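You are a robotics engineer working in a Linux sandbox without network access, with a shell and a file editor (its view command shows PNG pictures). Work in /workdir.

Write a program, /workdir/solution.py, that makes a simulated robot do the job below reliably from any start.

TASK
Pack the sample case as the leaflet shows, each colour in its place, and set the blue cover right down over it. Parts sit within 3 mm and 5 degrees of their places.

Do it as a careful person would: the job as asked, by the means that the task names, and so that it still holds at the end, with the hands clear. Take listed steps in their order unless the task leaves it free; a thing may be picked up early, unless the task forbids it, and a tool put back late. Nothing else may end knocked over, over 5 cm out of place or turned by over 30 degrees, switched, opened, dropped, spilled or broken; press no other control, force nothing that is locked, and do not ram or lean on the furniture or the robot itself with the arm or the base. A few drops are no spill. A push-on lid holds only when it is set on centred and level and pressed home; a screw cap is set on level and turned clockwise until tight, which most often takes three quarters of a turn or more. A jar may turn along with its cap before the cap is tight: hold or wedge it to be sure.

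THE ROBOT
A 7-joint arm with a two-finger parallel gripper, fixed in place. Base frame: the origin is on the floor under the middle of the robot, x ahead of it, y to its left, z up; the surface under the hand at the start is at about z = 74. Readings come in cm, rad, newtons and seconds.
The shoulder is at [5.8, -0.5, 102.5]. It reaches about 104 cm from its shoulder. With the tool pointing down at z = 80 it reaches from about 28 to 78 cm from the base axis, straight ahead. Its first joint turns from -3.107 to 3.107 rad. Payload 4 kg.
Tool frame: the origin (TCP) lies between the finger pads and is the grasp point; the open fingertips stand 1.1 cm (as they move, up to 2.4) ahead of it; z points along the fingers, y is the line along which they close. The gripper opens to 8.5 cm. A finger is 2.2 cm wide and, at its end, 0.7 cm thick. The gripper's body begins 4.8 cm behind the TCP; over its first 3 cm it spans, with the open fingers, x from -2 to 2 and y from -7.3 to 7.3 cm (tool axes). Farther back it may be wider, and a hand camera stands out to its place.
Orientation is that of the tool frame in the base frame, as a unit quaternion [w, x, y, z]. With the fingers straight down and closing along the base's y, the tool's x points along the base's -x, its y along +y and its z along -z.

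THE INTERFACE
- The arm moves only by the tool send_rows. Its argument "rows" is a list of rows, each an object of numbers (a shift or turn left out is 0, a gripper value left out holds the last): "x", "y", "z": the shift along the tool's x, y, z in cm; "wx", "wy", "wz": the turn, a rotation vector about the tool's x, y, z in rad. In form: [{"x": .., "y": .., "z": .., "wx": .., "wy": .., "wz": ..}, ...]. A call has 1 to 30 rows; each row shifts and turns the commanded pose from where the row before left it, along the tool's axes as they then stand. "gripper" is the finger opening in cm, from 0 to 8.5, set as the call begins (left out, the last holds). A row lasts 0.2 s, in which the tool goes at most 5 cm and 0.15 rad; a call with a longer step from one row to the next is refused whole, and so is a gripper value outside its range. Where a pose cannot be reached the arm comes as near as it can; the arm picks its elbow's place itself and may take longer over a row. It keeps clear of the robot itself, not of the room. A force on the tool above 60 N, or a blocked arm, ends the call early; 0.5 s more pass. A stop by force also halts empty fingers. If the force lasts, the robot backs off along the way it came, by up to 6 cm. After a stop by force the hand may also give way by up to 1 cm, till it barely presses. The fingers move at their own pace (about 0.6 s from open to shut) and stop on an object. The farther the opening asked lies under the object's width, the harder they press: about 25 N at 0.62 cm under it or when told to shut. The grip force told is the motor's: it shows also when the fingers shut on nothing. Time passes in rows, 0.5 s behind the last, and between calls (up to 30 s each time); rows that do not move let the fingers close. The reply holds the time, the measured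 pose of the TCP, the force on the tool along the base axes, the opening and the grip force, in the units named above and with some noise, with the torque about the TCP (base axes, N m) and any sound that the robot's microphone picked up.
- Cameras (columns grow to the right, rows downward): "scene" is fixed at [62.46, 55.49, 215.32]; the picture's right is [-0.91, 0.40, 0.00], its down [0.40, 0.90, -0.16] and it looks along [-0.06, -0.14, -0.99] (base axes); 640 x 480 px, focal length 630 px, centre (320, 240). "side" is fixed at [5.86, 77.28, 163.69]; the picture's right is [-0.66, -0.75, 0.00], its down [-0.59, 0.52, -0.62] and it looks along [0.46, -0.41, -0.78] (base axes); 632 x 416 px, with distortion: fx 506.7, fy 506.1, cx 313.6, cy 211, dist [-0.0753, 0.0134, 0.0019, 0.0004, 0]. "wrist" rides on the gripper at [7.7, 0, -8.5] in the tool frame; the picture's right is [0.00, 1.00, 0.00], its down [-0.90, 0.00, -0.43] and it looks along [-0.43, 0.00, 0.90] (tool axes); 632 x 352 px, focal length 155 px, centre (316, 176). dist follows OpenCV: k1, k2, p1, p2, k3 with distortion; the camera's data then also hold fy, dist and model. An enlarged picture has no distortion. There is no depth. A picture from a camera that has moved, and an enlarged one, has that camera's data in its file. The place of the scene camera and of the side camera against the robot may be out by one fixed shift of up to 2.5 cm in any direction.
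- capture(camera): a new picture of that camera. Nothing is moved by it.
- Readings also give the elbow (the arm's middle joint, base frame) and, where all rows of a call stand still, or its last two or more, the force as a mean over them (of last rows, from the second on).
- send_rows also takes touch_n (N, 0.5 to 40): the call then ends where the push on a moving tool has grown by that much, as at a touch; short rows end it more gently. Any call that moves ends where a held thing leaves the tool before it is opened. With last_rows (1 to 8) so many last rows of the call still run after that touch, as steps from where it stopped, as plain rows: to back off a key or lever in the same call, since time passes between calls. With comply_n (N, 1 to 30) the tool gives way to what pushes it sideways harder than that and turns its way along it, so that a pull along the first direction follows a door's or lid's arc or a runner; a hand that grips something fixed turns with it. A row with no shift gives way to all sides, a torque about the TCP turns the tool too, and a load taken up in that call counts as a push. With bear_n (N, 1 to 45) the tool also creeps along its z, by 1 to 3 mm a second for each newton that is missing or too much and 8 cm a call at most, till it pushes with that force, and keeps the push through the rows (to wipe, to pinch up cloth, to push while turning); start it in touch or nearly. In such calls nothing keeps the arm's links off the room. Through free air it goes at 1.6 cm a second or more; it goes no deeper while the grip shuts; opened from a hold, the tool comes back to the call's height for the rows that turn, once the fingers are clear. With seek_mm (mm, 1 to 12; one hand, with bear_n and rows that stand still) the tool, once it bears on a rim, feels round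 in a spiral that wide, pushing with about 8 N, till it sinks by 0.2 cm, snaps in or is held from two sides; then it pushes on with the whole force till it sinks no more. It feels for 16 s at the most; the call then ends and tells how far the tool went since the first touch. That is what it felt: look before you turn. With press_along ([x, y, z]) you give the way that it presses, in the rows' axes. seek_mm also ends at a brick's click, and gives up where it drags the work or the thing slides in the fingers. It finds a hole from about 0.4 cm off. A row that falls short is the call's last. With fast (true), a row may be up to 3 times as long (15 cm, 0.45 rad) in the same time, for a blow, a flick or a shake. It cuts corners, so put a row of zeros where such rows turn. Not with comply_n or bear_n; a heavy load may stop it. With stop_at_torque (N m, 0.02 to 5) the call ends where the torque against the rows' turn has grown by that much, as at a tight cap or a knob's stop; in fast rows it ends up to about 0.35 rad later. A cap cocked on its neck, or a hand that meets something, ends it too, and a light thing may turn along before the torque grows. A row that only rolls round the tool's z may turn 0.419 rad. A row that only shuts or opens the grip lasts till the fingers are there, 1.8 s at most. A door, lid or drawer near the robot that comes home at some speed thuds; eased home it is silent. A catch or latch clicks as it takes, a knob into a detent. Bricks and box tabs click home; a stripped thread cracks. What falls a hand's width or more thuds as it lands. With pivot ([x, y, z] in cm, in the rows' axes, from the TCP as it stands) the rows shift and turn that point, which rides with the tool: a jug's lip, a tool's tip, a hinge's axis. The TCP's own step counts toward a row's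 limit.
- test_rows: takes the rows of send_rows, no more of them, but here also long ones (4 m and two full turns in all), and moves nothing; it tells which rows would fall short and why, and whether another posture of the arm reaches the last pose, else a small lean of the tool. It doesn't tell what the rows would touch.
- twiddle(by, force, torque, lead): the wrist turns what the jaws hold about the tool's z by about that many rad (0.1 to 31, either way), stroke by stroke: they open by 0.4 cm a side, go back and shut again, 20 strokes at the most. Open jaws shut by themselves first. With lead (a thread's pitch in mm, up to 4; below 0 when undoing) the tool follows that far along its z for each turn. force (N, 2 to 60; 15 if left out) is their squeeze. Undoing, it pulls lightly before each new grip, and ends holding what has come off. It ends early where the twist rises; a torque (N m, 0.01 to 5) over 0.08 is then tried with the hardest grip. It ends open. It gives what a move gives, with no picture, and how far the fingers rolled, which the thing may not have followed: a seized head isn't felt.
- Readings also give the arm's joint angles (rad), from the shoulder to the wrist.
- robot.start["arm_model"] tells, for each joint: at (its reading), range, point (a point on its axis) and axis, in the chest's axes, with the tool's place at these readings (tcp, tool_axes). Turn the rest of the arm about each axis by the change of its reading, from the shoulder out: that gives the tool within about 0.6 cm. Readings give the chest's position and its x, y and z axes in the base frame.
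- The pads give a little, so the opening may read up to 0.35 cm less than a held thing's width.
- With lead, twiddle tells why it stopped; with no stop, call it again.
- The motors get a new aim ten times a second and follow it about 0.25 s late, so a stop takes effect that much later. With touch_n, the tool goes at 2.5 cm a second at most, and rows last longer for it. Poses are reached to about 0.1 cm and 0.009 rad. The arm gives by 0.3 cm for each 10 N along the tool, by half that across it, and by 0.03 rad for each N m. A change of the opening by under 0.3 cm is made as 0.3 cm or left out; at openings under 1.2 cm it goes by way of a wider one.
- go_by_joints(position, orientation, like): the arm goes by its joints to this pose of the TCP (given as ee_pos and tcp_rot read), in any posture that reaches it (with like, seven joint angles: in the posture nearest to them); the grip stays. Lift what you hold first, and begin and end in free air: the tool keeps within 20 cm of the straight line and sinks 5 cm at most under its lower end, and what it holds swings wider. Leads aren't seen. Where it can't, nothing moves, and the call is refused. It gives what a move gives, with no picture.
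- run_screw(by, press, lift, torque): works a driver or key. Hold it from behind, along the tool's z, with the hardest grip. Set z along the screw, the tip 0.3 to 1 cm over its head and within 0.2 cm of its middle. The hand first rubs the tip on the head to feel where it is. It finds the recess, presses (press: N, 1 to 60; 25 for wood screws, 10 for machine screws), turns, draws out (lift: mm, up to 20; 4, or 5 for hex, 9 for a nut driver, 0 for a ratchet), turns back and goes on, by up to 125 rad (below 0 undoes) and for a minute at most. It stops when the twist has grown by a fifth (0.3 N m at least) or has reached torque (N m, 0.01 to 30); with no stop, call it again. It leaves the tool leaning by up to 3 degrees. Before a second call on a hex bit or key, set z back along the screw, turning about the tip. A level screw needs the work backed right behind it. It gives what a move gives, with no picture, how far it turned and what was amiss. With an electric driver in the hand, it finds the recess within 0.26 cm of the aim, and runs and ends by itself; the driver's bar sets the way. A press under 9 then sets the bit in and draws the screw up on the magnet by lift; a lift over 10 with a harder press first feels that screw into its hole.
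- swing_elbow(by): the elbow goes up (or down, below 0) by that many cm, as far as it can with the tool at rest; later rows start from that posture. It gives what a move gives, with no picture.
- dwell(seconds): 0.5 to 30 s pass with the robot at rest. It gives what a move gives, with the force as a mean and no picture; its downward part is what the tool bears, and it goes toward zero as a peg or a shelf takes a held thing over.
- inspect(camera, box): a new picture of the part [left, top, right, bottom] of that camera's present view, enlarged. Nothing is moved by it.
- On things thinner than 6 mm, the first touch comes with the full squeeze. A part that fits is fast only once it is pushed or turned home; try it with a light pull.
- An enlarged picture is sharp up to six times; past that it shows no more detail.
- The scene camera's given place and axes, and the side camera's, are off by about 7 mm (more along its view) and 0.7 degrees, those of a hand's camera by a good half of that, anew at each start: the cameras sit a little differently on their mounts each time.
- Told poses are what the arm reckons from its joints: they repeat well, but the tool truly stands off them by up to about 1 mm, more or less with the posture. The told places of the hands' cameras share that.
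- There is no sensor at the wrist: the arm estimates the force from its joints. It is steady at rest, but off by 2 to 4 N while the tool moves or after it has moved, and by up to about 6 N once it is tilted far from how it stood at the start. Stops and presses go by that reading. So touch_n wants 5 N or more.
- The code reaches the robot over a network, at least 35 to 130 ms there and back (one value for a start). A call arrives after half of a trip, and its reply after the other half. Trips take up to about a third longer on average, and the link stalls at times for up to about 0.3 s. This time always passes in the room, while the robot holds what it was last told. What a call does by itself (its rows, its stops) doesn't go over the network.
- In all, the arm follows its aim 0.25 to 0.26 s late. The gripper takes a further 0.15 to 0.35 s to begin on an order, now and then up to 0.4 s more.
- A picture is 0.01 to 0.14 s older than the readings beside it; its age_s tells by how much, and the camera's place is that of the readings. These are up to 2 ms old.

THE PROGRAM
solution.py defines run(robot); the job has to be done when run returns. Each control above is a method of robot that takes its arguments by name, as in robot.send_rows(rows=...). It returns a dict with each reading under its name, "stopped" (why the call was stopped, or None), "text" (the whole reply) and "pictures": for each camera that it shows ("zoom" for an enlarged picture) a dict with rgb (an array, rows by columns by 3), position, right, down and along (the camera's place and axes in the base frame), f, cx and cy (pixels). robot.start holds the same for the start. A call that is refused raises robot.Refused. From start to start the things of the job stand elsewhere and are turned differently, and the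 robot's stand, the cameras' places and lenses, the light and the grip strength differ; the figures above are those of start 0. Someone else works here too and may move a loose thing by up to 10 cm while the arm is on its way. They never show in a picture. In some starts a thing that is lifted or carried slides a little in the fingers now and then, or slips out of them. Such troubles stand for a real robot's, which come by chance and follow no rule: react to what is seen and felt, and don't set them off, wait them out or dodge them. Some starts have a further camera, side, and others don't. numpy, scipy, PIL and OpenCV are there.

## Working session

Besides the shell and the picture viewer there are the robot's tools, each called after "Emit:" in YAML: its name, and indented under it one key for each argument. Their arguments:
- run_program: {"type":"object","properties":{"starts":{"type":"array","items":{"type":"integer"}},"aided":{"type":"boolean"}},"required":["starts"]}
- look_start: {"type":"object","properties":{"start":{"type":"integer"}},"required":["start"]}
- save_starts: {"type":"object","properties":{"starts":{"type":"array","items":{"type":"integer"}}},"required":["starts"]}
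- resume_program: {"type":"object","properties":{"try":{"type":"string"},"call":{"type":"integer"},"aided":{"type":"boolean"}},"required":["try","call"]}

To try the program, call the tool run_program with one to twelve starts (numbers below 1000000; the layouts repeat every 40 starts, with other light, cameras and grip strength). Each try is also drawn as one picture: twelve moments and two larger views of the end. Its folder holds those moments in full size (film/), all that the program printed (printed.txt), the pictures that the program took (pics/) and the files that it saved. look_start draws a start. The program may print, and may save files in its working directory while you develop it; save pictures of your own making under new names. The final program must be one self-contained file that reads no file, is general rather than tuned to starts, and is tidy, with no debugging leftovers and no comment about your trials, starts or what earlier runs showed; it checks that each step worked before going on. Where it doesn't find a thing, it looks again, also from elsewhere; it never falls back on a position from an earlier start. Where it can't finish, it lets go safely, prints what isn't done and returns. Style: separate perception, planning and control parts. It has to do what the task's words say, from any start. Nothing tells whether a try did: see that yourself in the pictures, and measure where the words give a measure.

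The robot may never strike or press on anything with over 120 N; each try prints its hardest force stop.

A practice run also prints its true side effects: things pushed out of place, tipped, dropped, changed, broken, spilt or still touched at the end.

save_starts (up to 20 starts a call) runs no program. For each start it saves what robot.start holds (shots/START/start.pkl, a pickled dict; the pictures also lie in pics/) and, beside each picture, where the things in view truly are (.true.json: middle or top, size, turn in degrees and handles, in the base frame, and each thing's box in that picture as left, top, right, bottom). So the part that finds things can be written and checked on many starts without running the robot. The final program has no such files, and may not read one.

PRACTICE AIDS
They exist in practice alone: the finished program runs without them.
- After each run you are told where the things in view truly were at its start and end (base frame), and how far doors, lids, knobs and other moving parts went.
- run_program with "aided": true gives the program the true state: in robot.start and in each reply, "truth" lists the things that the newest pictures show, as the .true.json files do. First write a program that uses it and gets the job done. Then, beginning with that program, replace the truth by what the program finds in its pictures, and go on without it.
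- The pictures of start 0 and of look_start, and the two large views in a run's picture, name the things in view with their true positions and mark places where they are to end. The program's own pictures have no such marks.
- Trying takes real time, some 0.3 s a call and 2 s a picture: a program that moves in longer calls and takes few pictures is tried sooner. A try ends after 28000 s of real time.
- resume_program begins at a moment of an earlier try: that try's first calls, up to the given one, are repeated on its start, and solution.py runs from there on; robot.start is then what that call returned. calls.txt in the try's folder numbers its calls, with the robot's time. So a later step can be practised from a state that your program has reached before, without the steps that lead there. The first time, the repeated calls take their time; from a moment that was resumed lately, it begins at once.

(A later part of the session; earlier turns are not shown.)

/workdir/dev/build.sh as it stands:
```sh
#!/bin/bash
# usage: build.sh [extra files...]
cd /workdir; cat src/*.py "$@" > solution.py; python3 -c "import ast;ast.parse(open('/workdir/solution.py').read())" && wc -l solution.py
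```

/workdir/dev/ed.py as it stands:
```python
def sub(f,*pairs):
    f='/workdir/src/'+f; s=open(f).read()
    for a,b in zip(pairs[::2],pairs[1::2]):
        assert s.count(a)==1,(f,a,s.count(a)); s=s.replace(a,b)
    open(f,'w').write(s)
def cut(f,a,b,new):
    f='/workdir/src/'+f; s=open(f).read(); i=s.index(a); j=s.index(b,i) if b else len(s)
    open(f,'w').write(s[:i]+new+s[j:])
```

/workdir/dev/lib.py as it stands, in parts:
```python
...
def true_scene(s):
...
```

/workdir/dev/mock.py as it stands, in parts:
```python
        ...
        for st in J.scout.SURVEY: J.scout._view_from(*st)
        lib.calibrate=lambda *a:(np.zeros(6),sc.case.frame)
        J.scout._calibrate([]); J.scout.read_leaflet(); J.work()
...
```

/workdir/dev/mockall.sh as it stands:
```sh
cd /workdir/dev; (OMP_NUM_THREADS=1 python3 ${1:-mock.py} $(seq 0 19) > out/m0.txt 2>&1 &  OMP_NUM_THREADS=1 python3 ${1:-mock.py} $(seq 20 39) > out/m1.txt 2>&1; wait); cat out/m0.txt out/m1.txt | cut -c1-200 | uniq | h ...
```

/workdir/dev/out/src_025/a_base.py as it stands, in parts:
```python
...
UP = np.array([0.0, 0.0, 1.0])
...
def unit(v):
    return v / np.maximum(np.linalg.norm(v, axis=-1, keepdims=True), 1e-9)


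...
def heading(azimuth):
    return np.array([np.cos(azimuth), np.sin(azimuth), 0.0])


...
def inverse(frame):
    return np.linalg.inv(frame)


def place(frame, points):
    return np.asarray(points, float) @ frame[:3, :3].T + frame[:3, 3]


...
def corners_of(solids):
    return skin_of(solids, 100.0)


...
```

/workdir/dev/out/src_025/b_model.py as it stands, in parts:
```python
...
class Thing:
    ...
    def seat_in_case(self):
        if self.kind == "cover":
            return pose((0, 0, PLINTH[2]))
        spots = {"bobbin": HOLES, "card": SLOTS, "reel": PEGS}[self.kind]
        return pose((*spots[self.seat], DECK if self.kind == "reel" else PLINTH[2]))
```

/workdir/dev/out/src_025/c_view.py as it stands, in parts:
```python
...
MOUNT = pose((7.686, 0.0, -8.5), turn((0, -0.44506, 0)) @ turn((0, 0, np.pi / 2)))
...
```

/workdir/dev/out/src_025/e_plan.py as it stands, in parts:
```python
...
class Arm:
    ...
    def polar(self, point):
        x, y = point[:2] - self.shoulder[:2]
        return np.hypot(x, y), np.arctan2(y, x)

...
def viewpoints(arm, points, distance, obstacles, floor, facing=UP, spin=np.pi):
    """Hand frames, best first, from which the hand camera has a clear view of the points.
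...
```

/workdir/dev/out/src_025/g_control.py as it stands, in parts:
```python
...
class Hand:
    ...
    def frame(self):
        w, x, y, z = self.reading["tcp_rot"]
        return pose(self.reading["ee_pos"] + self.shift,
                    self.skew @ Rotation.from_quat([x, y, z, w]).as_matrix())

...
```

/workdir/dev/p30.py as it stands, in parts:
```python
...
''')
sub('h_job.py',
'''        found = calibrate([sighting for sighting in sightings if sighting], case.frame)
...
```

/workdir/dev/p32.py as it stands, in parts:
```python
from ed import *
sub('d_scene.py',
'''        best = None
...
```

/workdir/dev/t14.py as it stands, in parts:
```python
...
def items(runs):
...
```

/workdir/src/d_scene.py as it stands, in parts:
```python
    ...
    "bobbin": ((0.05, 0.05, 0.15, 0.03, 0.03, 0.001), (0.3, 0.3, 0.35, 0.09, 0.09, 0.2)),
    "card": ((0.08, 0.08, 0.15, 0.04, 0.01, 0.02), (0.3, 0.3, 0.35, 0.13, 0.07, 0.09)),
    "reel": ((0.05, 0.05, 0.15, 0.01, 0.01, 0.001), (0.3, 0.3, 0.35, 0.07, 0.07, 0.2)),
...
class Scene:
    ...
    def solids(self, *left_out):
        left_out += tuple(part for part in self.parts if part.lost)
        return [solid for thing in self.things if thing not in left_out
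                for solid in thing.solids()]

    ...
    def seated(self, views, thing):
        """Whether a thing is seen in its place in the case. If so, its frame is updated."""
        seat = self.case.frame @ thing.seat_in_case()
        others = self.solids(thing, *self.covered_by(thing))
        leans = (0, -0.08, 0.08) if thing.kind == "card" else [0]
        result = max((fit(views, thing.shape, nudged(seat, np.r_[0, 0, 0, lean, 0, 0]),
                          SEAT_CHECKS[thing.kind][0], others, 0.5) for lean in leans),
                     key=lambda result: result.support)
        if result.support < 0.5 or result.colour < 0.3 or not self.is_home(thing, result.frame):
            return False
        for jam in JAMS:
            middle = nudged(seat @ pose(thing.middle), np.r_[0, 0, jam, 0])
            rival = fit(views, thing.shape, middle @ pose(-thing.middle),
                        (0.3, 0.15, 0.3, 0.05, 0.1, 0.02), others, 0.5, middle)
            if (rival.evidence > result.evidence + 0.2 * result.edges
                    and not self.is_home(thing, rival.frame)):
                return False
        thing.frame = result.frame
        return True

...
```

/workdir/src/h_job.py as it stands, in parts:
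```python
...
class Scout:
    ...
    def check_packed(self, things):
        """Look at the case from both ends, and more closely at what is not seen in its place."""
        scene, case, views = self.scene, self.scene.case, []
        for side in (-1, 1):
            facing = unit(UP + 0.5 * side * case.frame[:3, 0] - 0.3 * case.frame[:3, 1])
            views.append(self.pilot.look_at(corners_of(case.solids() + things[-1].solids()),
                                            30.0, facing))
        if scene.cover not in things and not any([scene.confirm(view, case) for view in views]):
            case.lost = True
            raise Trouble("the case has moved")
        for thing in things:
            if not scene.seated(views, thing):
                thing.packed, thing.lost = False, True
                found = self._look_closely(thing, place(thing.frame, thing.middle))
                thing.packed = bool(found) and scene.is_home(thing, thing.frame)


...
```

```bash
cd /workdir/dev && cat > p33.py <<'EOF'
from ed import *
sub('d_scene.py',
'''for lean in leans),
                     key=lambda result: result.support)''','''for lean in leans),
                     key=lambda result: result.merit)''',
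'(0.3, 0.3, 0.35, 0.13, 0.07, 0.09)','(0.3, 0.3, 0.35, 0.17, 0.07, 0.09)')
sub('h_job.py',
'''        scene, case, views = self.scene, self.scene.case, []
        for side in (-1, 1):''','''        scene, case, views = self.scene, self.scene.case, []
        rightward = heading(self.arm.polar(case.frame[:3, 3])[1] - np.pi / 2)
        for side in (-1, 1):''',
'''                                            30.0, facing))''','''                                            30.0, facing, np.pi + 2.2 * facing @ rightward))''')
EOF
python3 p33.py && cat > t51.py <<'EOF'
from lib import *
for s in range(40):
    sc,arm=true_scene(s); case=sc.case; right=heading(arm.polar(case.frame[:3,3])[1]-np.pi/2); o=[]
    for t in sc.parts: t.frame=case.frame@t.seat_in_case(); t.lost=False
    for gain in (0,2.2):
        E=[]
        for side in (-1,1):
            facing=unit(UP+.5*side*case.frame[:3,0]-.3*case.frame[:3,1])
            f=next(viewpoints(arm,corners_of(case.solids()+sc.parts[-1].solids()),30.,sc.solids(),74+12.7,facing,np.pi+gain*facing@right),None)
            E.append(np.full(3,np.nan) if f is None else place(inverse(case.frame)@f,MOUNT[:3,3]))
        o.append(f'{np.linalg.norm(E[0]-E[1]):5.1f} '+' '.join(f'({e[0]:.0f},{e[1]:.0f})' for e in E))
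    print(f'{s:2} {o[0]:28}| {o[1]}')
EOF
python3 t51.py
```

```text
 0  17.9 (-5,-7) (13,-5)       |  19.1 (-6,-6) (13,-9)
 1  15.2 (-2,-8) (13,-8)       |  15.2 (-2,-8) (13,-8)
 2  18.8 (-8,-11) (11,-11)     |  21.1 (-8,-11) (13,-8)
 3  21.1 (-8,-10) (13,-9)      |  21.1 (-8,-10) (13,-9)
 4  18.8 (-7,-12) (12,-11)     |  21.1 (-7,-12) (13,-8)
 5  18.8 (-7,-12) (12,-10)     |  21.1 (-7,-12) (14,-7)
 6  18.8 (-6,-12) (12,-9)      |  18.8 (-6,-12) (12,-9)
 7  21.1 (-8,-11) (13,-9)      |  21.1 (-8,-11) (13,-9)
 8  18.8 (-7,-11) (11,-11)     |  21.1 (-7,-11) (13,-8)
 9  21.1 (-8,-10) (13,-9)      |  21.1 (-8,-10) (13,-9)
10  15.1 (-1,-8) (13,-14)      |  11.7 (3,-9) (14,-6)
11  18.8 (-7,-12) (12,-10)     |  21.1 (-7,-12) (14,-7)
12  21.9 (-12,-2) (10,-4)      |  16.2 (-5,-13) (11,-11)
13  18.8 (-7,-12) (12,-10)     |  21.1 (-7,-12) (14,-7)
14  15.5 (-0,1) (9,-11)        |  22.0 (-12,-3) (9,-11)
15  27.4 (-14,-10) (13,-9)     |  27.4 (-14,-10) (13,-9)
16  15.4 (-6,-5) (9,-1)        |  15.8 (-6,-5) (7,-14)
17  24.9 (-11,-5) (13,-8)      |  26.0 (-12,-2) (13,-8)
18  21.1 (-8,-11) (13,-8)      |  21.1 (-8,-11) (13,-8)
19  15.8 (-8,-11) (7,-8)       |  23.0 (-8,-11) (14,-6)
20  19.1 (-12,-1) (7,-7)       |  13.5 (-8,-11) (5,-8)
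21  18.8 (-8,-11) (11,-11)     |  21.1 (-8,-11) (13,-8)
22  21.4 (-12,-3) (9,-5)       |  17.6 (-7,-12) (9,-5)
23   5.2 (3,-3) (5,-8)         |  15.2 (-12,-2) (2,-9)
24   0.0 (3,-9) (3,-9)         |  12.8 (-12,-1) (1,-3)
25  18.8 (-8,-11) (11,-11)     |  21.1 (-8,-11) (13,-8)
26  18.8 (-7,-12) (12,-10)     |  21.1 (-7,-12) (14,-7)
27  14.7 (-12,-3) (3,-3)       |  14.2 (-12,-3) (2,-3)
28  18.8 (-7,-12) (12,-10)     |  21.1 (-7,-12) (14,-7)
29  24.9 (-10,-8) (14,-6)      |  16.8 (-2,-8) (14,-6)
30  18.8 (-6,-12) (12,-10)     |  19.1 (-6,-5) (12,-10)
31  20.4 (-12,-2) (9,-3)       |  19.9 (-9,-9) (9,-1)
32  18.8 (-7,-12) (12,-11)     |  21.1 (-7,-12) (14,-8)
33  24.9 (-11,-8) (14,-6)      |  24.9 (-12,-4) (13,-9)
34  26.0 (-12,-2) (13,-8)      |  21.1 (-7,-11) (13,-8)
35  15.2 (-1,-8) (14,-8)       |  15.2 (-1,-8) (14,-8)
36  21.1 (-8,-11) (13,-8)      |  21.1 (-8,-11) (13,-8)
37  14.2 (1,-3) (14,-6)        |  13.8 (1,-3) (13,-9)
38   5.2 (2,-4) (4,-8)         |  12.8 (-12,-3) (1,-3)
39  15.5 (-12,-3) (4,-2)       |  15.3 (-9,-10) (4,-1)
```

```bash
cd /workdir && bash dev/mockall.sh mock.py 50 | cut -c1-110; dev/build.sh; awk 'length>100{print FILENAME": "FNR}' solution.py; cp solution.py dev/final_027.py; dev/build.sh dev/trace.py
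```

```text
Traceback (most recent call last):
  File "/workdir/dev/mock.py", line 55, in <module>
    J.scout._calibrate([]); J.scout.read_leaflet(); J.work()
    ~~~~~~~~~~~~~~~~~~^^^^
  File "/workdir/src/h_job.py", line 165, in _calibrate
    sightings.append(measure_case(view, scene))
                     ~~~~~~~~~~~~^^^^^^^^^^^^^
  File "/workdir/src/d_scene.py", line 433, in measure_case
    result = fit([view], shape, frame, (2, 2, 2, 0.05, 0.05, 0.1), others, reach)
  File "/workdir/src/c_view.py", line 235, in fit
    points, normals, contrast, seen = view.outline(placed, [*others, *view.screens])
                                      ^^^^^^^^^^^^
AttributeError: 'NoneType' object has no attribute 'outline'
Traceback (most recent call last):
  File "/workdir/dev/mock.py", line 55, in <module>
    J.scout._calibrate([]); J.scout.read_leaflet(); J.work()
    ~~~~~~~~~~~~~~~~~~^^^^
  File "/workdir/src/h_job.py", line 165, in _calibrate
    sightings.append(measure_case(view, scene))
                     ~~~~~~~~~~~~^^^^^^^^^^^^^
  File "/workdir/src/d_scene.py", line 433, in measure_case
    result = fit([view], shape, frame, (2, 2, 2, 0.05, 0.05, 0.1), others, reach)
  File "/workdir/src/c_view.py", line 235, in fit
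    points, normals, contrast, seen = view.outline(placed, [*others, *view.screens])
                                      ^^^^^^^^^^^^
AttributeError: 'NoneType' object has no attribute 'outline'
2388 solution.py
2466 solution.py
```

```bash
cd /workdir && sed -i 's/lib.calibrate=lambda \*a:(np.zeros(6),sc.case.frame)/lib.calibrate=lambda *a:(np.zeros(6),sc.case.frame); lib.measure_case=lambda *a:None/' dev/mock.py && bash dev/mockall.sh mock.py 50 | cut -c1-90
```

```text
0 1223 0 [ 3.6  6.   7.4 10.2] swing:_view_from:<module>1 9s
1 1276 0 [3.6 7.4 7.5 8. ] swing:_view_from:<module>3 9s
2 1254 0 [ 6.   8.   8.  10.2] swing:_view_from:<module>1 9s
3 1238 0 [ 4.9  7.1  7.8 10.2] swing:_view_from:<module>5 v7b-20 9s
4 1384 0 [4.9 7.4 7.4 8. ] swing:_view_from:<module>5 10s
5 1352 0 [ 6.   7.4  8.  10.2] swing:_view_from:<module>1 v7b-10 9s
6 1364 0 [ 4.9  7.4  7.4 10.2] swing:_view_from:<module>5 10s
7 1452 0 [ 5.7  7.4  8.  10.2] swing:_view_from:<module>1 11s
8 1295 0 [ 7.4  8.   8.  10.2] swing:_view_from:<module>4 9s
9 1248 0 [ 6.   7.6  8.  10.2] swing:_view_from:<module>1 10s
10 1466 0 [3.6 7.4 7.8 8. ] swing:_view_from:<module>4 10s
11 1391 0 [6.  7.4 7.4 8. ] swing:_view_from:<module>4 10s
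12 1356 0 [ 6.   7.4  8.  10.2] swing:_view_from:<module>4 9s
13 1227 0 [ 6.   7.4  8.  10.2] swing:_view_from:<module>1 8s
14 1227 0 [ 3.6  7.4  7.8 10.2] swing:_view_from:<module>1 9s
15 1272 0 [ 6.   7.4  7.8 10.2]  9s
16 1215 0 [ 3.6  5.5  7.5 10.2] swing:_view_from:<module>4 8s
17 1262 0 [ 5.9  7.4  7.8 10.2] swing:_view_from:<module>2 8s
18 1464 0 [6.  7.4 7.4 8. ] swing:_view_from:<module>1 10s
19 1395 0 [ 6.   7.4  7.4 10.2]  10s
20 1145 0 [3.6 7.4 7.8 8. ] swing:_view_from:<module>1 8s
21 1409 0 [ 6.   7.4  8.  10.2] swing:_view_from:<module>4 9s
22 1342 0 [3.6 7.4 7.4 8. ] swing:_view_from:<module>1 9s
23 1173 0 [ 3.6  7.4  8.  10.7] swing:_view_from:<module>2 9s
24 1218 0 [ 5.   7.8  8.  10.2]  9s
25 1313 0 [3.6 7.4 7.4 8. ] swing:_view_from:<module>1 9s
26 1227 0 [ 6.   7.4  7.8 10.2] swing:_view_from:<module>2 v7b-20 9s
27 1236 0 [ 3.6  7.4  7.8 10.2] swing:_view_from:<module>2 9s
28 1352 0 [ 3.6  6.   7.4 10.2] swing:_view_from:<module>3 v7b-20 11s
29 1280 0 [6.  7.4 7.8 8. ] swing:_view_from:<module>1 9s
30 1353 0 [ 3.6  6.   7.8 10.2] swing:_view_from:<module>1 10s
31 1218 0 [ 3.6  7.8  8.  10.2] swing:_view_from:<module>3 8s
32 1393 0 [ 3.6  6.   7.4 10.2] swing:_view_from:<module>2 11s
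33 1258 0 [6.  7.4 7.8 8. ] swing:_view_from:<module>5 9s
34 1172 0 [ 4.9  7.4  7.4 10.2] swing:_view_from:<module>1 v7b-20 8s
35 1241 0 [ 6.   7.4  8.  10.2] swing:_view_from:<module>2 9s
36 1447 0 [ 7.4  7.4  8.  10.2] swing:_view_from:<module>4 10s
37 1208 0 [ 3.6  7.4  7.8 10.2]  7s
38 1394 0 [2.6 3.6 7.4 8. ] swing:_view_from:<module>1 9s
39 1161 0 [ 3.6  7.4  8.  10.2] swing:_view_from:<module>2 7s
```

Emit:
run_program:
  starts: [2391,2184,2514,2555,2596,2637,2678,2719,2734,2777,2822,2863]
  aided: true

```text
start 2391: the program ran to its end; ended at 674 s after 415 calls; force stops 0; side effects: none; picture: runs/027_start2391/film.png
truly, at the start (base frame, cm): sample case middle [48.4, 32.9, 76.5], turned 48.0 degrees; blue silk bobbin middle [17.4, 41.4, 76.6], turned 140.0 degrees; yellow silk bobbin middle [11.6, 42.4, 76.6], turned 127.0 degrees; red silk bobbin middle [13.5, 68.2, 76.6], turned -169.0 degrees; green silk bobbin middle [30.2, 32.8, 76.6], turned 159.0 degrees; orange silk bobbin middle [3.2, 55.1, 76.6], turned -103.0 degrees; purple silk bobbin middle [22.5, 43.2, 76.6], turned 16.0 degrees; pink wool card middle [61.7, 24.2, 77.3], turned -45.0 degrees; teal wool card middle [55.3, 17.8, 77.3], turned -45.0 degrees; cream wool card middle [64.9, 27.4, 77.3], turned -45.0 degrees; brown wool card middle [58.5, 21.0, 77.3], turned -45.0 degrees; green braid reel middle [70.7, 1.6, 75.0], turned 164.0 degrees; red braid reel middle [73.5, 34.1, 75.0], turned -71.0 degrees; case cover middle [33.8, 58.5, 78.6], turned 65.0 degrees
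truly, at the end (base frame, cm): sample case middle [48.5, 33.1, 76.5], turned 47.0 degrees; blue silk bobbin middle [38.6, 29.5, 77.8], turned 111.0 degrees; yellow silk bobbin middle [41.2, 32.2, 77.8], turned 89.0 degrees; red silk bobbin middle [43.8, 35.0, 77.8], turned 147.0 degrees; green silk bobbin middle [46.3, 37.8, 77.8], turned 147.0 degrees; orange silk bobbin middle [48.9, 40.5, 77.8], turned -147.0 degrees; purple silk bobbin middle [51.6, 43.2, 77.8], turned -13.0 degrees; pink wool card middle [47.4, 23.2, 78.0], turned 46.0 degrees; teal wool card middle [45.6, 24.8, 78.0], turned 47.0 degrees; cream wool card middle [43.9, 26.4, 78.0], turned 47.0 degrees; brown wool card middle [42.1, 28.2, 78.0], turned 47.0 degrees; green braid reel middle [50.7, 31.4, 77.6], turned -164.0 degrees; red braid reel middle [55.9, 36.9, 77.6], turned -26.0 degrees; case cover middle [48.5, 33.2, 79.8], turned 47.0 degrees; leaflet middle [68.8, 64.9, 87.3], turned -51.0 degrees
Setback: what the fingers held has slipped out.
Setback: the top of the cream card was not where it was seen.
The case is packed and covered.

start 2184: the program ran to its end; ended at 606 s after 357 calls; force stops 0; side effects: none; picture: runs/027_start2184/film.png
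truly, at the start (base frame, cm): sample case middle [53.6, 25.2, 76.5], turned 105.0 degrees; blue silk bobbin middle [39.6, 59.7, 76.6], turned 129.0 degrees; yellow silk bobbin middle [30.4, 32.2, 76.6], turned 5.0 degrees; red silk bobbin middle [33.8, 18.2, 76.6], turned -31.0 degrees; green silk bobbin middle [30.7, 41.4, 76.6], turned 156.0 degrees; orange silk bobbin middle [30.1, 49.4, 76.6], turned 107.0 degrees; purple silk bobbin middle [36.4, 32.9, 76.6], turned -40.0 degrees; pink wool card middle [50.7, 3.5, 77.3], turned -90.0 degrees; teal wool card middle [41.7, 3.5, 77.3], turned -90.0 degrees; cream wool card middle [55.2, 3.5, 77.3], turned -90.0 degrees; brown wool card middle [46.2, 3.5, 77.3], turned -90.0 degrees; green braid reel middle [52.3, -9.3, 75.0], turned 94.0 degrees; red braid reel middle [38.1, -12.2, 75.0], turned -43.0 degrees; case cover middle [56.5, 58.1, 78.6], turned -85.0 degrees
truly, at the end (base frame, cm): sample case middle [53.8, 25.4, 76.5], turned 106.0 degrees; blue silk bobbin middle [51.9, 15.1, 77.8], turned 88.0 degrees; yellow silk bobbin middle [50.9, 18.7, 77.8], turned 57.0 degrees; red silk bobbin middle [49.9, 22.4, 77.8], turned 27.0 degrees; green silk bobbin middle [48.8, 26.1, 77.8], turned -174.0 degrees; orange silk bobbin middle [47.8, 29.7, 77.8], turned 136.0 degrees; purple silk bobbin middle [46.7, 33.3, 77.8], turned -9.0 degrees; pink wool card middle [61.8, 19.3, 78.0], turned -74.0 degrees; teal wool card middle [59.5, 18.7, 78.0], turned -74.0 degrees; cream wool card middle [57.2, 18.0, 78.0], turned -74.0 degrees; brown wool card middle [54.8, 17.4, 78.0], turned -74.0 degrees; green braid reel middle [56.5, 26.4, 77.6], turned -175.0 degrees; red braid reel middle [54.4, 33.7, 77.6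], turned 33.0 degrees; case cover middle [53.9, 25.5, 79.8], turned -74.0 degrees; leaflet middle [78.8, 17.6, 87.3], turned -93.0 degrees
The case is packed and covered.

start 2514: the program ran to its end; ended at 512 s after 333 calls; force stops 0; side effects: none; picture: runs/027_start2514/film.png
truly, at the start (base frame, cm): sample case middle [56.6, 32.1, 76.5], turned -105.0 degrees; blue silk bobbin middle [41.1, 71.4, 76.6], turned -178.0 degrees; yellow silk bobbin middle [42.0, 39.5, 76.6], turned -93.0 degrees; red silk bobbin middle [72.0, 19.9, 76.6], turned 99.0 degrees; green silk bobbin middle [72.9, 43.4, 76.6], turned -41.0 degrees; orange silk bobbin middle [38.0, 47.3, 76.6], turned -95.0 degrees; purple silk bobbin middle [41.0, 31.2, 76.6], turned 62.0 degrees; pink wool card middle [60.7, 8.5, 77.3], turned -90.0 degrees; teal wool card middle [51.8, 8.5, 77.3], turned -90.0 degrees; cream wool card middle [65.2, 8.5, 77.3], turned -90.0 degrees; brown wool card middle [56.2, 8.5, 77.3], turned -90.0 degrees; green braid reel middle [47.8, -1.5, 75.0], turned -109.0 degrees; red braid reel middle [73.4, 11.3, 75.0], turned -124.0 degrees; case cover middle [61.4, 68.6, 78.6], turned 102.0 degrees
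truly, at the end (base frame, cm): sample case middle [56.7, 32.2, 76.5], turned -105.0 degrees; blue silk bobbin middle [63.8, 40.2, 77.8], turned 132.0 degrees; yellow silk bobbin middle [62.7, 36.5, 77.8], turned -86.0 degrees; red silk bobbin middle [61.7, 32.9, 77.8], turned 142.0 degrees; green silk bobbin middle [60.8, 29.1, 77.8], turned -25.0 degrees; orange silk bobbin middle [59.8, 25.5, 77.8], turned -94.0 degrees; purple silk bobbin middle [58.7, 21.9, 77.8], turned 80.0 degrees; pink wool card middle [53.0, 41.5, 78.0], turned -105.0 degrees; teal wool card middle [55.3, 40.8, 78.0], turned -105.0 degrees; cream wool card middle [57.8, 40.2, 78.0], turned -105.0 degrees; brown wool card middle [59.9, 39.6, 78.0], turned -105.0 degrees; green braid reel middle [54.0, 32.8, 77.6], turned -63.0 degrees; red braid reel middle [52.0, 25.5, 77.6], turned -106.0 degrees; case cover middle [56.8, 32.3, 79.8], turned 75.0 degrees
The case is packed and covered.

start 2555: the program ran to its end; ended at 527 s after 334 calls; force stops 0; side effects: none; picture: runs/027_start2555/film.png
truly, at the start (base frame, cm): sample case middle [64.6, 22.1, 76.5], turned 154.0 degrees; blue silk bobbin middle [38.4, 35.7, 76.6], turned -90.0 degrees; yellow silk bobbin middle [41.6, 28.2, 76.6], turned 107.0 degrees; red silk bobbin middle [46.3, 47.6, 76.6], turned -32.0 degrees; green silk bobbin middle [47.1, 62.8, 76.6], turned -17.0 degrees; orange silk bobbin middle [43.8, 39.0, 76.6], turned -28.0 degrees; purple silk bobbin middle [52.0, 45.6, 76.6], turned -3.0 degrees; pink wool card middle [60.7, -1.5, 77.3], turned -90.0 degrees; teal wool card middle [51.8, -1.5, 77.3], turned -90.0 degrees; cream wool card middle [65.2, -1.5, 77.3], turned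 -90.0 degrees; brown wool card middle [56.2, -1.5, 77.3], turned -90.0 degrees; green braid reel middle [42.7, 4.1, 75.0], turned 33.0 degrees; red braid reel middle [61.7, -10.8, 75.0], turned 147.0 degrees; case cover middle [70.2, 53.1, 78.6], turned -91.0 degrees
truly, at the end (base frame, cm): sample case middle [64.5, 21.9, 76.5], turned 154.0 degrees; blue silk bobbin middle [71.0, 13.6, 77.8], turned -111.0 degrees; yellow silk bobbin middle [67.6, 15.3, 77.8], turned 79.0 degrees; red silk bobbin middle [64.2, 16.8, 77.8], turned -72.0 degrees; green silk bobbin middle [60.8, 18.5, 77.8], turned -104.0 degrees; orange silk bobbin middle [57.3, 20.2, 77.8], turned -86.0 degrees; purple silk bobbin middle [53.9, 21.8, 77.8], turned -48.0 degrees; pink wool card middle [74.4, 23.8, 78.0], turned -26.0 degrees; teal wool card middle [73.3, 21.6, 78.0], turned -26.0 degrees; cream wool card middle [72.2, 19.5, 78.0], turned -26.0 degrees; brown wool card middle [71.2, 17.4, 78.0], turned -26.0 degrees; green braid reel middle [65.5, 24.5, 77.6], turned 38.0 degrees; red braid reel middle [58.8, 27.8, 77.6], turned -133.0 degrees; case cover middle [64.6, 21.9, 79.8], turned -26.0 degrees; leaflet middle [92.3, 25.5, 87.3], turned -88.0 degrees
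The case is packed and covered.

start 2596: the program ran to its end; ended at 619 s after 348 calls; force stops 0; side effects: none; picture: runs/027_start2596/film.png
truly, at the start (base frame, cm): sample case middle [47.0, 11.9, 76.5], turned -90.0 degrees; blue silk bobbin middle [70.0, 24.8, 76.6], turned -70.0 degrees; yellow silk bobbin middle [53.3, 30.8, 76.6], turned 72.0 degrees; red silk bobbin middle [41.0, 48.6, 76.6], turned -145.0 degrees; green silk bobbin middle [48.5, 34.2, 76.6], turned 176.0 degrees; orange silk bobbin middle [52.5, 42.0, 76.6], turned -37.0 degrees; purple silk bobbin middle [42.0, 39.3, 76.6], turned 131.0 degrees; pink wool card middle [60.7, -6.5, 77.3], turned -90.0 degrees; teal wool card middle [51.7, -6.5, 77.3], turned -90.0 degrees; cream wool card middle [65.2, -6.5, 77.3], turned -90.0 degrees; brown wool card middle [56.2, -6.5, 77.3], turned -90.0 degrees; green braid reel middle [47.2, -17.9, 75.0], turned 141.0 degrees; red braid reel middle [75.6, -8.4, 75.0], turned -42.0 degrees; case cover middle [65.0, 42.5, 78.6], turned -91.0 degrees
truly, at the end (base frame, cm): sample case middle [47.1, 12.1, 76.5], turned -89.0 degrees; blue silk bobbin middle [51.7, 21.7, 77.8], turned -114.0 degrees; yellow silk bobbin middle [51.7, 17.9, 77.8], turned 142.0 degrees; red silk bobbin middle [51.7, 14.1, 77.8], turned -129.0 degrees; green silk bobbin middle [51.7, 10.2, 77.8], turned -145.0 degrees; orange silk bobbin middle [51.9, 6.5, 77.8], turned 34.0 degrees; purple silk bobbin middle [51.8, 2.7, 77.8], turned 154.0 degrees; pink wool card middle [41.0, 20.0, 78.0], turned 91.0 degrees; teal wool card middle [43.4, 20.0, 78.0], turned 91.0 degrees; cream wool card middle [45.8, 20.0, 78.0], turned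 91.0 degrees; brown wool card middle [48.2, 20.1, 78.0], turned 91.0 degrees; green braid reel middle [44.3, 11.8, 77.6], turned -127.0 degrees; red braid reel middle [44.4, 4.2, 77.6], turned 79.0 degrees; case cover middle [47.0, 12.0, 79.8], turned -89.0 degrees
The case is packed and covered.

start 2637: the program ran to its end; ended at 556 s after 344 calls; force stops 0; side effects: none; picture: runs/027_start2637/film.png
truly, at the start (base frame, cm): sample case middle [68.6, 31.2, 76.5], turned -177.0 degrees; blue silk bobbin middle [49.7, 45.1, 76.6], turned 14.0 degrees; yellow silk bobbin middle [48.9, 65.6, 76.6], turned 106.0 degrees; red silk bobbin middle [49.6, 38.3, 76.6], turned 108.0 degrees; green silk bobbin middle [49.2, 33.3, 76.6], turned -3.0 degrees; orange silk bobbin middle [53.0, 60.2, 76.6], turned 147.0 degrees; purple silk bobbin middle [50.6, 27.4, 76.6], turned -119.0 degrees; pink wool card middle [70.7, 8.5, 77.3], turned -90.0 degrees; teal wool card middle [61.7, 8.5, 77.3], turned -90.0 degrees; cream wool card middle [75.2, 8.5, 77.3], turned -90.0 degrees; brown wool card middle [66.2, 8.5, 77.3], turned -90.0 degrees; green braid reel middle [66.8, -11.4, 75.0], turned -5.0 degrees; red braid reel middle [50.5, 15.5, 75.0], turned -164.0 degrees; case cover middle [74.2, 65.1, 78.6], turned 61.0 degrees
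truly, at the end (base frame, cm): sample case middle [68.6, 31.2, 76.5], turned -177.0 degrees; blue silk bobbin middle [78.3, 27.0, 77.8], turned -58.0 degrees; yellow silk bobbin middle [74.5, 26.8, 77.8], turned 71.0 degrees; red silk bobbin middle [70.7, 26.6, 77.8], turned 70.0 degrees; green silk bobbin middle [66.9, 26.4, 77.8], turned -34.0 degrees; orange silk bobbin middle [63.2, 26.1, 77.8], turned 119.0 degrees; purple silk bobbin middle [59.4, 25.9, 77.8], turned -127.0 degrees; pink wool card middle [76.3, 37.6, 78.0], turned -177.0 degrees; teal wool card middle [76.4, 35.2, 78.0], turned -177.0 degrees; cream wool card middle [76.5, 32.8, 78.0], turned -177.0 degrees; brown wool card middle [76.6, 30.4, 78.0], turned -177.0 degrees; green braid reel middle [68.3, 34.0, 77.6], turned 29.0 degrees; red braid reel middle [60.7, 33.6, 77.6], turned -129.0 degrees; case cover middle [68.7, 31.2, 79.8], turned 3.0 degrees
The case is packed and covered.

start 2678: the program ran to its end; ended at 741 s after 424 calls; force stops 0; side effects: none; picture: runs/027_start2678/film.png
truly, at the start (base frame, cm): sample case middle [59.4, 26.0, 76.5], turned 98.0 degrees; blue silk bobbin middle [42.9, 22.6, 76.6], turned 18.0 degrees; yellow silk bobbin middle [41.2, 29.1, 76.6], turned -138.0 degrees; red silk bobbin middle [52.4, 47.8, 76.6], turned -10.0 degrees; green silk bobbin middle [39.3, 5.8, 76.6], turned 44.0 degrees; orange silk bobbin middle [40.4, 45.7, 76.6], turned -101.0 degrees; purple silk bobbin middle [43.4, 62.7, 76.6], turned 173.0 degrees; pink wool card middle [60.7, -1.5, 77.3], turned -90.0 degrees; teal wool card middle [51.7, -1.5, 77.3], turned -90.0 degrees; cream wool card middle [65.2, -1.5, 77.3], turned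 -90.0 degrees; brown wool card middle [56.2, -1.5, 77.3], turned -90.0 degrees; green braid reel middle [67.0, -11.1, 75.0], turned 60.0 degrees; red braid reel middle [55.2, -25.6, 75.0], turned -4.0 degrees; case cover middle [72.9, 58.8, 78.6], turned 131.0 degrees
truly, at the end (base frame, cm): sample case middle [59.5, 26.1, 76.5], turned 98.0 degrees; blue silk bobbin middle [56.2, 16.1, 77.8], turned 17.0 degrees; yellow silk bobbin middle [55.7, 19.9, 77.8], turned -95.0 degrees; red silk bobbin middle [55.1, 23.6, 77.8], turned 13.0 degrees; green silk bobbin middle [54.6, 27.4, 77.8], turned 115.0 degrees; orange silk bobbin middle [54.1, 31.2, 77.8], turned -77.0 degrees; purple silk bobbin middle [53.5, 34.9, 77.8], turned -143.0 degrees; pink wool card middle [66.6, 19.0, 78.0], turned 98.0 degrees; teal wool card middle [64.2, 18.7, 78.0], turned 98.0 degrees; cream wool card middle [61.9, 18.4, 78.0], turned 98.0 degrees; brown wool card middle [59.5, 18.0, 78.0], turned 98.0 degrees; green braid reel middle [62.3, 26.8, 77.6], turned 140.0 degrees; red braid reel middle [61.2, 34.3, 77.6], turned 65.0 degrees; case cover middle [59.5, 26.1, 79.8], turned 98.0 degrees; leaflet middle [86.4, 10.3, 87.3], turned -94.0 degrees
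Setback: the fingers missed the green reel.
Setback: the green reel has moved.
The case is packed and covered.

start 2719: the program ran to its end; ended at 509 s after 329 calls; force stops 0; side effects: none; picture: runs/027_start2719/film.png
truly, at the start (base frame, cm): sample case middle [69.3, 30.7, 76.5], turned 33.0 degrees; blue silk bobbin middle [54.1, 58.1, 76.6], turned -59.0 degrees; yellow silk bobbin middle [50.8, 34.5, 76.6], turned 11.0 degrees; red silk bobbin middle [45.5, 38.4, 76.6], turned -33.0 degrees; green silk bobbin middle [49.9, 68.3, 76.6], turned 65.0 degrees; orange silk bobbin middle [50.3, 27.0, 76.6], turned -77.0 degrees; purple silk bobbin middle [44.2, 51.2, 76.6], turned 104.0 degrees; pink wool card middle [65.7, 3.5, 77.3], turned -90.0 degrees; teal wool card middle [56.7, 3.5, 77.3], turned -90.0 degrees; cream wool card middle [70.2, 3.5, 77.3], turned -90.0 degrees; brown wool card middle [61.2, 3.5, 77.3], turned -90.0 degrees; green braid reel middle [49.7, 14.5, 75.0], turned 91.0 degrees; red braid reel middle [77.0, 12.1, 75.0], turned -171.0 degrees; case cover middle [71.8, 63.3, 78.6], turned 98.0 degrees
truly, at the end (base frame, cm): sample case middle [69.3, 30.7, 76.5], turned 33.0 degrees; blue silk bobbin middle [58.8, 29.4, 77.8], turned -58.0 degrees; yellow silk bobbin middle [61.9, 31.5, 77.8], turned 6.0 degrees; red silk bobbin middle [65.1, 33.6, 77.8], turned -39.0 degrees; green silk bobbin middle [68.3, 35.6, 77.8], turned 20.0 degrees; orange silk bobbin middle [71.4, 37.7, 77.8], turned -140.0 degrees; purple silk bobbin middle [74.6, 39.9, 77.8], turned 53.0 degrees; pink wool card middle [66.0, 21.3, 78.0], turned -147.0 degrees; teal wool card middle [64.6, 23.2, 78.0], turned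 -147.0 degrees; cream wool card middle [63.3, 25.3, 78.0], turned -147.0 degrees; brown wool card middle [62.0, 27.3, 78.0], turned -146.0 degrees; green braid reel middle [71.1, 28.5, 77.6], turned 21.0 degrees; red braid reel middle [77.3, 32.7, 77.6], turned -137.0 degrees; case cover middle [69.4, 30.7, 79.8], turned 34.0 degrees; leaflet middle [98.1, 20.2, 87.3], turned -85.0 degrees
The case is packed and covered.

start 2734: the program ran to its end; ended at 632 s after 390 calls; force stops 0; side effects: none; picture: runs/027_start2734/film.png
truly, at the start (base frame, cm): sample case middle [45.2, 23.3, 76.5], turned 84.0 degrees; blue silk bobbin middle [38.1, 70.0, 76.6], turned -76.0 degrees; yellow silk bobbin middle [42.4, 60.8, 76.6], turned -41.0 degrees; red silk bobbin middle [58.6, 31.0, 76.6], turned 35.0 degrees; green silk bobbin middle [40.7, 46.6, 76.6], turned 164.0 degrees; orange silk bobbin middle [56.2, 45.2, 76.6], turned 36.0 degrees; purple silk bobbin middle [34.2, 55.0, 76.6], turned 157.0 degrees; pink wool card middle [55.7, 3.5, 77.3], turned -90.0 degrees; teal wool card middle [46.7, 3.5, 77.3], turned -90.0 degrees; cream wool card middle [60.2, 3.5, 77.3], turned -90.0 degrees; brown wool card middle [51.2, 3.5, 77.3], turned -90.0 degrees; green braid reel middle [51.2, -7.7, 75.0], turned -89.0 degrees; red braid reel middle [46.2, -18.8, 75.0], turned 20.0 degrees; case cover middle [66.5, 59.6, 78.6], turned 9.0 degrees
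truly, at the end (base frame, cm): sample case middle [45.3, 23.3, 76.5], turned 84.0 degrees; blue silk bobbin middle [39.6, 14.3, 77.8], turned 147.0 degrees; yellow silk bobbin middle [40.1, 18.0, 77.8], turned -93.0 degrees; red silk bobbin middle [40.5, 21.9, 77.8], turned 74.0 degrees; green silk bobbin middle [40.8, 25.7, 77.8], turned 179.0 degrees; orange silk bobbin middle [41.2, 29.4, 77.8], turned 51.0 degrees; purple silk bobbin middle [41.6, 33.2, 77.8], turned 167.0 degrees; pink wool card middle [50.4, 14.7, 78.0], turned -96.0 degrees; teal wool card middle [48.0, 14.9, 78.0], turned -96.0 degrees; cream wool card middle [45.7, 15.2, 78.0], turned -96.0 degrees; brown wool card middle [43.3, 15.4, 78.0], turned -96.0 degrees; green braid reel middle [48.1, 23.2, 77.6], turned -19.0 degrees; red braid reel middle [48.9, 30.7, 77.6], turned 91.0 degrees; case cover middle [45.3, 23.3, 79.8], turned 84.0 degrees; leaflet middle [84.6, 20.1, 87.3], turned -94.0 degrees
Setback: what the fingers held has slipped out.
The case is packed and covered.

start 2777: the program ran to its end; ended at 555 s after 354 calls; force stops 0; side effects: none; picture: runs/027_start2777/film.png
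truly, at the start (base frame, cm): sample case middle [57.2, 10.6, 76.5], turned 178.0 degrees; blue silk bobbin middle [63.6, 24.4, 76.6], turned -86.0 degrees; yellow silk bobbin middle [54.6, 53.3, 76.6], turned -108.0 degrees; red silk bobbin middle [49.5, 33.8, 76.6], turned 153.0 degrees; green silk bobbin middle [38.0, 55.6, 76.6], turned 111.0 degrees; orange silk bobbin middle [38.0, 26.4, 76.6], turned -20.0 degrees; purple silk bobbin middle [35.1, 35.4, 76.6], turned -161.0 degrees; pink wool card middle [55.8, -6.5, 77.3], turned -90.0 degrees; teal wool card middle [46.8, -6.5, 77.3], turned -90.0 degrees; cream wool card middle [60.2, -6.5, 77.3], turned -90.0 degrees; brown wool card middle [51.3, -6.5, 77.3], turned -90.0 degrees; green braid reel middle [37.7, -12.3, 75.0], turned 38.0 degrees; red braid reel middle [59.8, -26.2, 75.0], turned -147.0 degrees; case cover middle [67.4, 44.6, 78.6], turned -87.0 degrees
truly, at the end (base frame, cm): sample case middle [57.3, 10.6, 76.5], turned 178.0 degrees; blue silk bobbin middle [66.6, 5.5, 77.8], turned -105.0 degrees; yellow silk bobbin middle [62.7, 5.7, 77.8], turned -126.0 degrees; red silk bobbin middle [59.0, 5.8, 77.8], turned 123.0 degrees; green silk bobbin middle [55.2, 6.0, 77.8], turned 65.0 degrees; orange silk bobbin middle [51.5, 6.1, 77.8], turned -55.0 degrees; purple silk bobbin middle [47.6, 6.4, 77.8], turned 162.0 degrees; pink wool card middle [65.6, 16.3, 78.0], turned -2.0 degrees; teal wool card middle [65.4, 13.9, 78.0], turned -2.0 degrees; cream wool card middle [65.3, 11.5, 78.0], turned -2.0 degrees; brown wool card middle [65.2, 9.2, 78.0], turned -2.0 degrees; green braid reel middle [57.3, 13.4, 77.6], turned 67.0 degrees; red braid reel middle [49.7, 13.8, 77.6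], turned -74.0 degrees; case cover middle [57.4, 10.7, 79.8], turned -2.0 degrees
The case is packed and covered.

start 2822: the program ran to its end; ended at 565 s after 347 calls; force stops 0; side effects: none; picture: runs/027_start2822/film.png
truly, at the start (base frame, cm): sample case middle [46.7, 21.4, 76.5], turned -125.0 degrees; blue silk bobbin middle [46.7, 44.5, 76.6], turned -93.0 degrees; yellow silk bobbin middle [40.7, 44.7, 76.6], turned 43.0 degrees; red silk bobbin middle [44.1, 57.6, 76.6], turned 6.0 degrees; green silk bobbin middle [34.2, 62.4, 76.6], turned -24.0 degrees; orange silk bobbin middle [41.1, 49.8, 76.6], turned 25.0 degrees; purple silk bobbin middle [64.6, 23.8, 76.6], turned 0.0 degrees; pink wool card middle [55.7, -1.5, 77.3], turned -90.0 degrees; teal wool card middle [46.7, -1.5, 77.3], turned -90.0 degrees; cream wool card middle [60.2, -1.5, 77.3], turned -90.0 degrees; brown wool card middle [51.2, -1.5, 77.3], turned -90.0 degrees; green braid reel middle [59.6, -16.3, 75.0], turned 155.0 degrees; red braid reel middle [45.8, -15.0, 75.0], turned 27.0 degrees; case cover middle [66.7, 54.2, 78.6], turned -63.0 degrees
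truly, at the end (base frame, cm): sample case middle [46.7, 21.4, 76.5], turned -125.0 degrees; blue silk bobbin middle [56.0, 26.6, 77.8], turned -109.0 degrees; yellow silk bobbin middle [53.8, 23.4, 77.8], turned 36.0 degrees; red silk bobbin middle [51.7, 20.3, 77.8], turned -12.0 degrees; green silk bobbin middle [49.5, 17.2, 77.8], turned -52.0 degrees; orange silk bobbin middle [47.3, 14.0, 77.8], turned 14.0 degrees; purple silk bobbin middle [45.2, 11.0, 77.8], turned 28.0 degrees; pink wool card middle [46.3, 31.4, 78.0], turned 55.0 degrees; teal wool card middle [48.3, 30.0, 78.0], turned 55.0 degrees; cream wool card middle [50.3, 28.7, 78.0], turned 55.0 degrees; brown wool card middle [52.2, 27.3, 78.0], turned 55.0 degrees; green braid reel middle [44.4, 22.9, 77.6], turned -149.0 degrees; red braid reel middle [40.0, 16.6, 77.6], turned 68.0 degrees; case cover middle [46.8, 21.5, 79.8], turned -125.0 degrees
The case is packed and covered.

start 2863: the program ran to its end; ended at 656 s after 414 calls; force stops 0; side effects: none; picture: runs/027_start2863/film.png
truly, at the start (base frame, cm): sample case middle [53.3, 31.1, 76.5], turned 92.0 degrees; blue silk bobbin middle [37.8, 24.9, 76.6], turned -11.0 degrees; yellow silk bobbin middle [72.4, 49.2, 76.6], turned 3.0 degrees; red silk bobbin middle [43.8, 11.6, 76.6], turned 89.0 degrees; green silk bobbin middle [35.3, 41.9, 76.6], turned 36.0 degrees; orange silk bobbin middle [40.1, 34.1, 76.6], turned 174.0 degrees; purple silk bobbin middle [67.5, 30.3, 76.6], turned -91.0 degrees; pink wool card middle [55.7, 3.5, 77.3], turned -90.0 degrees; teal wool card middle [46.7, 3.5, 77.3], turned -90.0 degrees; cream wool card middle [60.2, 3.5, 77.3], turned -90.0 degrees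; brown wool card middle [51.2, 3.5, 77.3], turned -90.0 degrees; green braid reel middle [69.6, -8.8, 75.0], turned -164.0 degrees; red braid reel middle [58.5, -7.0, 75.0], turned 64.0 degrees; case cover middle [47.7, 62.7, 78.6], turned -56.0 degrees; leaflet middle [82.0, 20.3, 87.3], turned -91.0 degrees
truly, at the end (base frame, cm): sample case middle [53.4, 31.3, 76.5], turned 92.0 degrees; blue silk bobbin middle [48.9, 21.6, 77.8], turned -9.0 degrees; yellow silk bobbin middle [48.9, 25.5, 77.8], turned -44.0 degrees; red silk bobbin middle [48.7, 29.3, 77.8], turned 128.0 degrees; green silk bobbin middle [48.7, 33.2, 77.8], turned 35.0 degrees; orange silk bobbin middle [48.5, 36.9, 77.8], turned -174.0 degrees; purple silk bobbin middle [48.4, 40.7, 77.8], turned -40.0 degrees; pink wool card middle [59.6, 23.5, 78.0], turned -89.0 degrees; teal wool card middle [57.2, 23.5, 78.0], turned -88.0 degrees; cream wool card middle [54.7, 23.4, 78.0], turned -88.0 degrees; brown wool card middle [52.4, 23.3, 78.0], turned -88.0 degrees; green braid reel middle [56.2, 31.6, 77.6], turned -103.0 degrees; red braid reel middle [56.0, 39.2, 77.6], turned 101.0 degrees; case cover middle [53.4, 31.3, 79.8], turned -88.0 degrees; leaflet middle [82.0, 20.3, 87.3], turned -91.0 degrees
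Setback: what the fingers held has slipped out.
solution.py:2424: RuntimeWarning: overflow encountered in cast
  p,_,_,seen=v.outline(shape.moved(r.frame),[*others,*v.screens]); _PICS[v.n]['fits'].append((v.project(p[seen]).astype('f2'),r.support))
Setback: what the fingers held has slipped out.
The case is packed and covered.
```

```bash
cd /workdir && cat > dev/endcheck.py <<'EOF'
import sys,glob,re
for d in sys.argv[1:]:
    T=open(d+'/trace.txt').read().split('\n'); last={}
    for l in T:
        m=re.match(r'\s+seated (\w+ \w+|cover) (\w+).*tilt (\S+)',l)
        if m: last[m[1]]=(m[2],float(m[3]))
    print(d.split('/')[-1],'nudges',sum(l.startswith('STRAIGHTEN') for l in T),{k:v for k,v in last.items() if v[0]!='True' or min(abs(v[1]),abs(180-abs(v[1])))>2})
EOF
python3 dev/endcheck.py runs/027_start*; echo; grep -n "cream card\|STRAIGHTEN\|CHECK_PACKED" runs/027_start2514/trace.txt | tail -12 | cut -c1-200; echo; awk '/^STRAIGHTEN/{c=9} c-->0' runs/027_start2391/trace.txt | cut -c1-190 | head -36; grep "seated cream" runs/027_start2391/trace.txt | cut -c1-190
```

```text
027_start2184 nudges 2 {'cover True': ('sup', 0.0)}
027_start2391 nudges 2 {'cover True': ('sup', 0.0)}
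027_start2514 nudges 0 {'cream card': ('True', 3.0), 'cover True': ('sup', 0.0)}
027_start2555 nudges 0 {'cover True': ('sup', 0.0)}
027_start2596 nudges 1 {'cover True': ('sup', 0.0)}
027_start2637 nudges 0 {'cover True': ('sup', 0.0)}
027_start2678 nudges 1 {'cream card': ('False', 0.0), 'cover True': ('sup', 0.0)}
027_start2719 nudges 0 {'cover True': ('sup', 0.0)}
027_start2734 nudges 1 {'cover True': ('sup', 0.0)}
027_start2777 nudges 1 {'cover True': ('sup', 0.0)}
027_start2822 nudges 1 {'cover True': ('sup', 0.0)}
027_start2863 nudges 1 {'cover True': ('sup', 0.0)}

53:  leaflet True [('red bobbin', 2), ('orange bobbin', 4), ('yellow bobbin', 1), ('green bobbin', 3), ('blue bobbin', 0), ('purple bobbin', 5), ('teal card', 2), ('brown card', 0), ('pink card', 3), 
244:  confirm cream card  sup 0.97 view 0.74 col 0.76 [ 0.048 -0.111  0.008 -0.004  0.001 -0.009] truth-err [0.165 0.136 0.085] tilt 0
269:PLAN cream card cost 0.00 (array([0, -0, 0])) [0.  0.  4.7] w0.7 0.3s
270:TAKE cream card
276:  confirm cream card  sup 0.93 view 0.87 col 0.99 [-0.026 -0.011 -0.002  0.007  0.    -0.007] truth-err [0.136 0.161 0.083] tilt 0
285:  in_hand cream card sup 0.91 view 0.53 col 0.60 [-0.029  0.02  -0.008  0.007  0.001  0.004] truth-err [0.101 0.154 0.132] tilt 0 0.0s
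290:  in_hand cream card sup 1.00 view 0.53 col 0.25 [-0.02   0.01   0.048  0.001  0.     0.005] truth-err [0.091 0.207 0.165] tilt 1 0.0s
299:  seated cream card True sup 0.57 view 0.65 col 0.13 [-0.026  0.048  0.035  0.002 -0.001  0.008] truth-err [0.222 0.138 0.152] tilt 2
417:CHECK_PACKED
433:  seated cream card True sup 0.57 view 0.85 col 0.75 [ 0.023  0.021 -0.04  -0.038  0.003 -0.001] truth-err [0.214 0.114 0.017] tilt 3
462:CHECK_PACKED

STRAIGHTEN cream card
    #353 t595.8 rows 1 {'gripper': 0.0} at [49.63 31.56 98.91] err [-0.032 -0.014 -0.023  0.001  0.001  0.001] F [ 0.  -0.5 -1.5] w 0.0 
    #355 t597.9 rows 7  at [43.52 26.76 85.63] err [-0.033 -0.017  0.034  0.003 -0.002 -0.004] F [-0.2  1.6 -0.3] w 0.0 
    #356 t599.2 rows 4 {'touch_n': 10} at [43.52 26.76 83.81] err [-0.033 -0.017  0.026  0.    -0.001 -0.002] F [ 1.2  1.2 -0.7] w 0.0 
    #357 t602.2 rows 12 {'touch_n': 6} at [43.58 26.73 83.06] err [ 0.027 -0.047  0.376 -0.001 -0.004 -0.002] F [0.7 0.6 4.7] w 0.0 
TROUBLE the top of the cream card was not where it was seen
CHECK_BULKY
    #359 t604.0 rows 6  at [43.56 26.73 85.69] err [ 0.007 -0.047  0.094  0.    -0.001 -0.002] F [ 0.4  0.1 -1.6] w 0.0 
    #360 t607.2 rows 13  at [ 29.68  49.69 103.7 ] err [ 0.032  0.048 -0.114 -0.001  0.002 -0.   ] F [ 1.7  1.  -0.4] w 0.0 
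STRAIGHTEN cream card
    #371 t619.5 rows 1 {'gripper': 0.0} at [49.59 31.58 98.86] err [ 0.004  0.011 -0.017 -0.002  0.    -0.002] F [ 0.6  1.  -2.8] w 0.0 
    #373 t621.6 rows 7  at [43.61 26.73 85.63] err [ 0.02  -0.038  0.027  0.004  0.001  0.005] F [-1.   1.8 -0.7] w 0.0 
    #374 t622.9 rows 4 {'touch_n': 10} at [43.53 26.71 83.76] err [-0.06  -0.058 -0.057  0.001  0.002  0.005] F [ 0.5  1.4 -1.1] w 0.0 
    #375 t625.6 rows 11 {'touch_n': 6} at [43.6  26.81 83.06] err [ 0.01   0.042  0.343 -0.002 -0.001 -0.002] F [-0.2 -1.3  0.2] w 0.0 stopped in row 11: the force on the tool changed by as 
    #376 t627.8 rows 8  at [44.01 26.4  83.05] err [-0.045  0.07   0.091  0.    -0.    -0.002] F [0.5 0.5 1.7] w 0.0 
    #377 t629.4 rows 5  at [44.06 26.29 85.56] err [ 0.023 -0.068 -0.043 -0.001 -0.003 -0.001] F [-2.6  0.4 -1.8] w 0.0 
CHECK_PACKED
    #379 t631.8 rows 9  at [48.57 17.66 92.45] err [-0.005  0.034  0.001  0.    -0.     0.002] F [1.5 2.3 0.7] w 0.0 
  seated cream card True sup 0.65 view 0.64 col 0.21 [-0.011 -0.092  0.074 -0.013 -0.002 -0.021] truth-err [0.054 0.021 0.157] tilt 1
  seated cream card True sup 0.58 view 0.76 col 0.28 [-0.03  -0.087  0.096 -0.098 -0.004  0.002] truth-err [ 0.058 -0.01   0.11 ] tilt 5
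  seated cream card True sup 0.51 view 0.76 col 0.58 [-0.016 -0.063  0.137 -0.094 -0.002  0.001] truth-err [ 0.089 -0.008  0.135] tilt 5
  seated cream card True sup 0.65 view 0.73 col 0.61 [-0.018  0.043  0.056  0.011 -0.005 -0.006] truth-err [0.012 0.065 0.035] tilt 0
```

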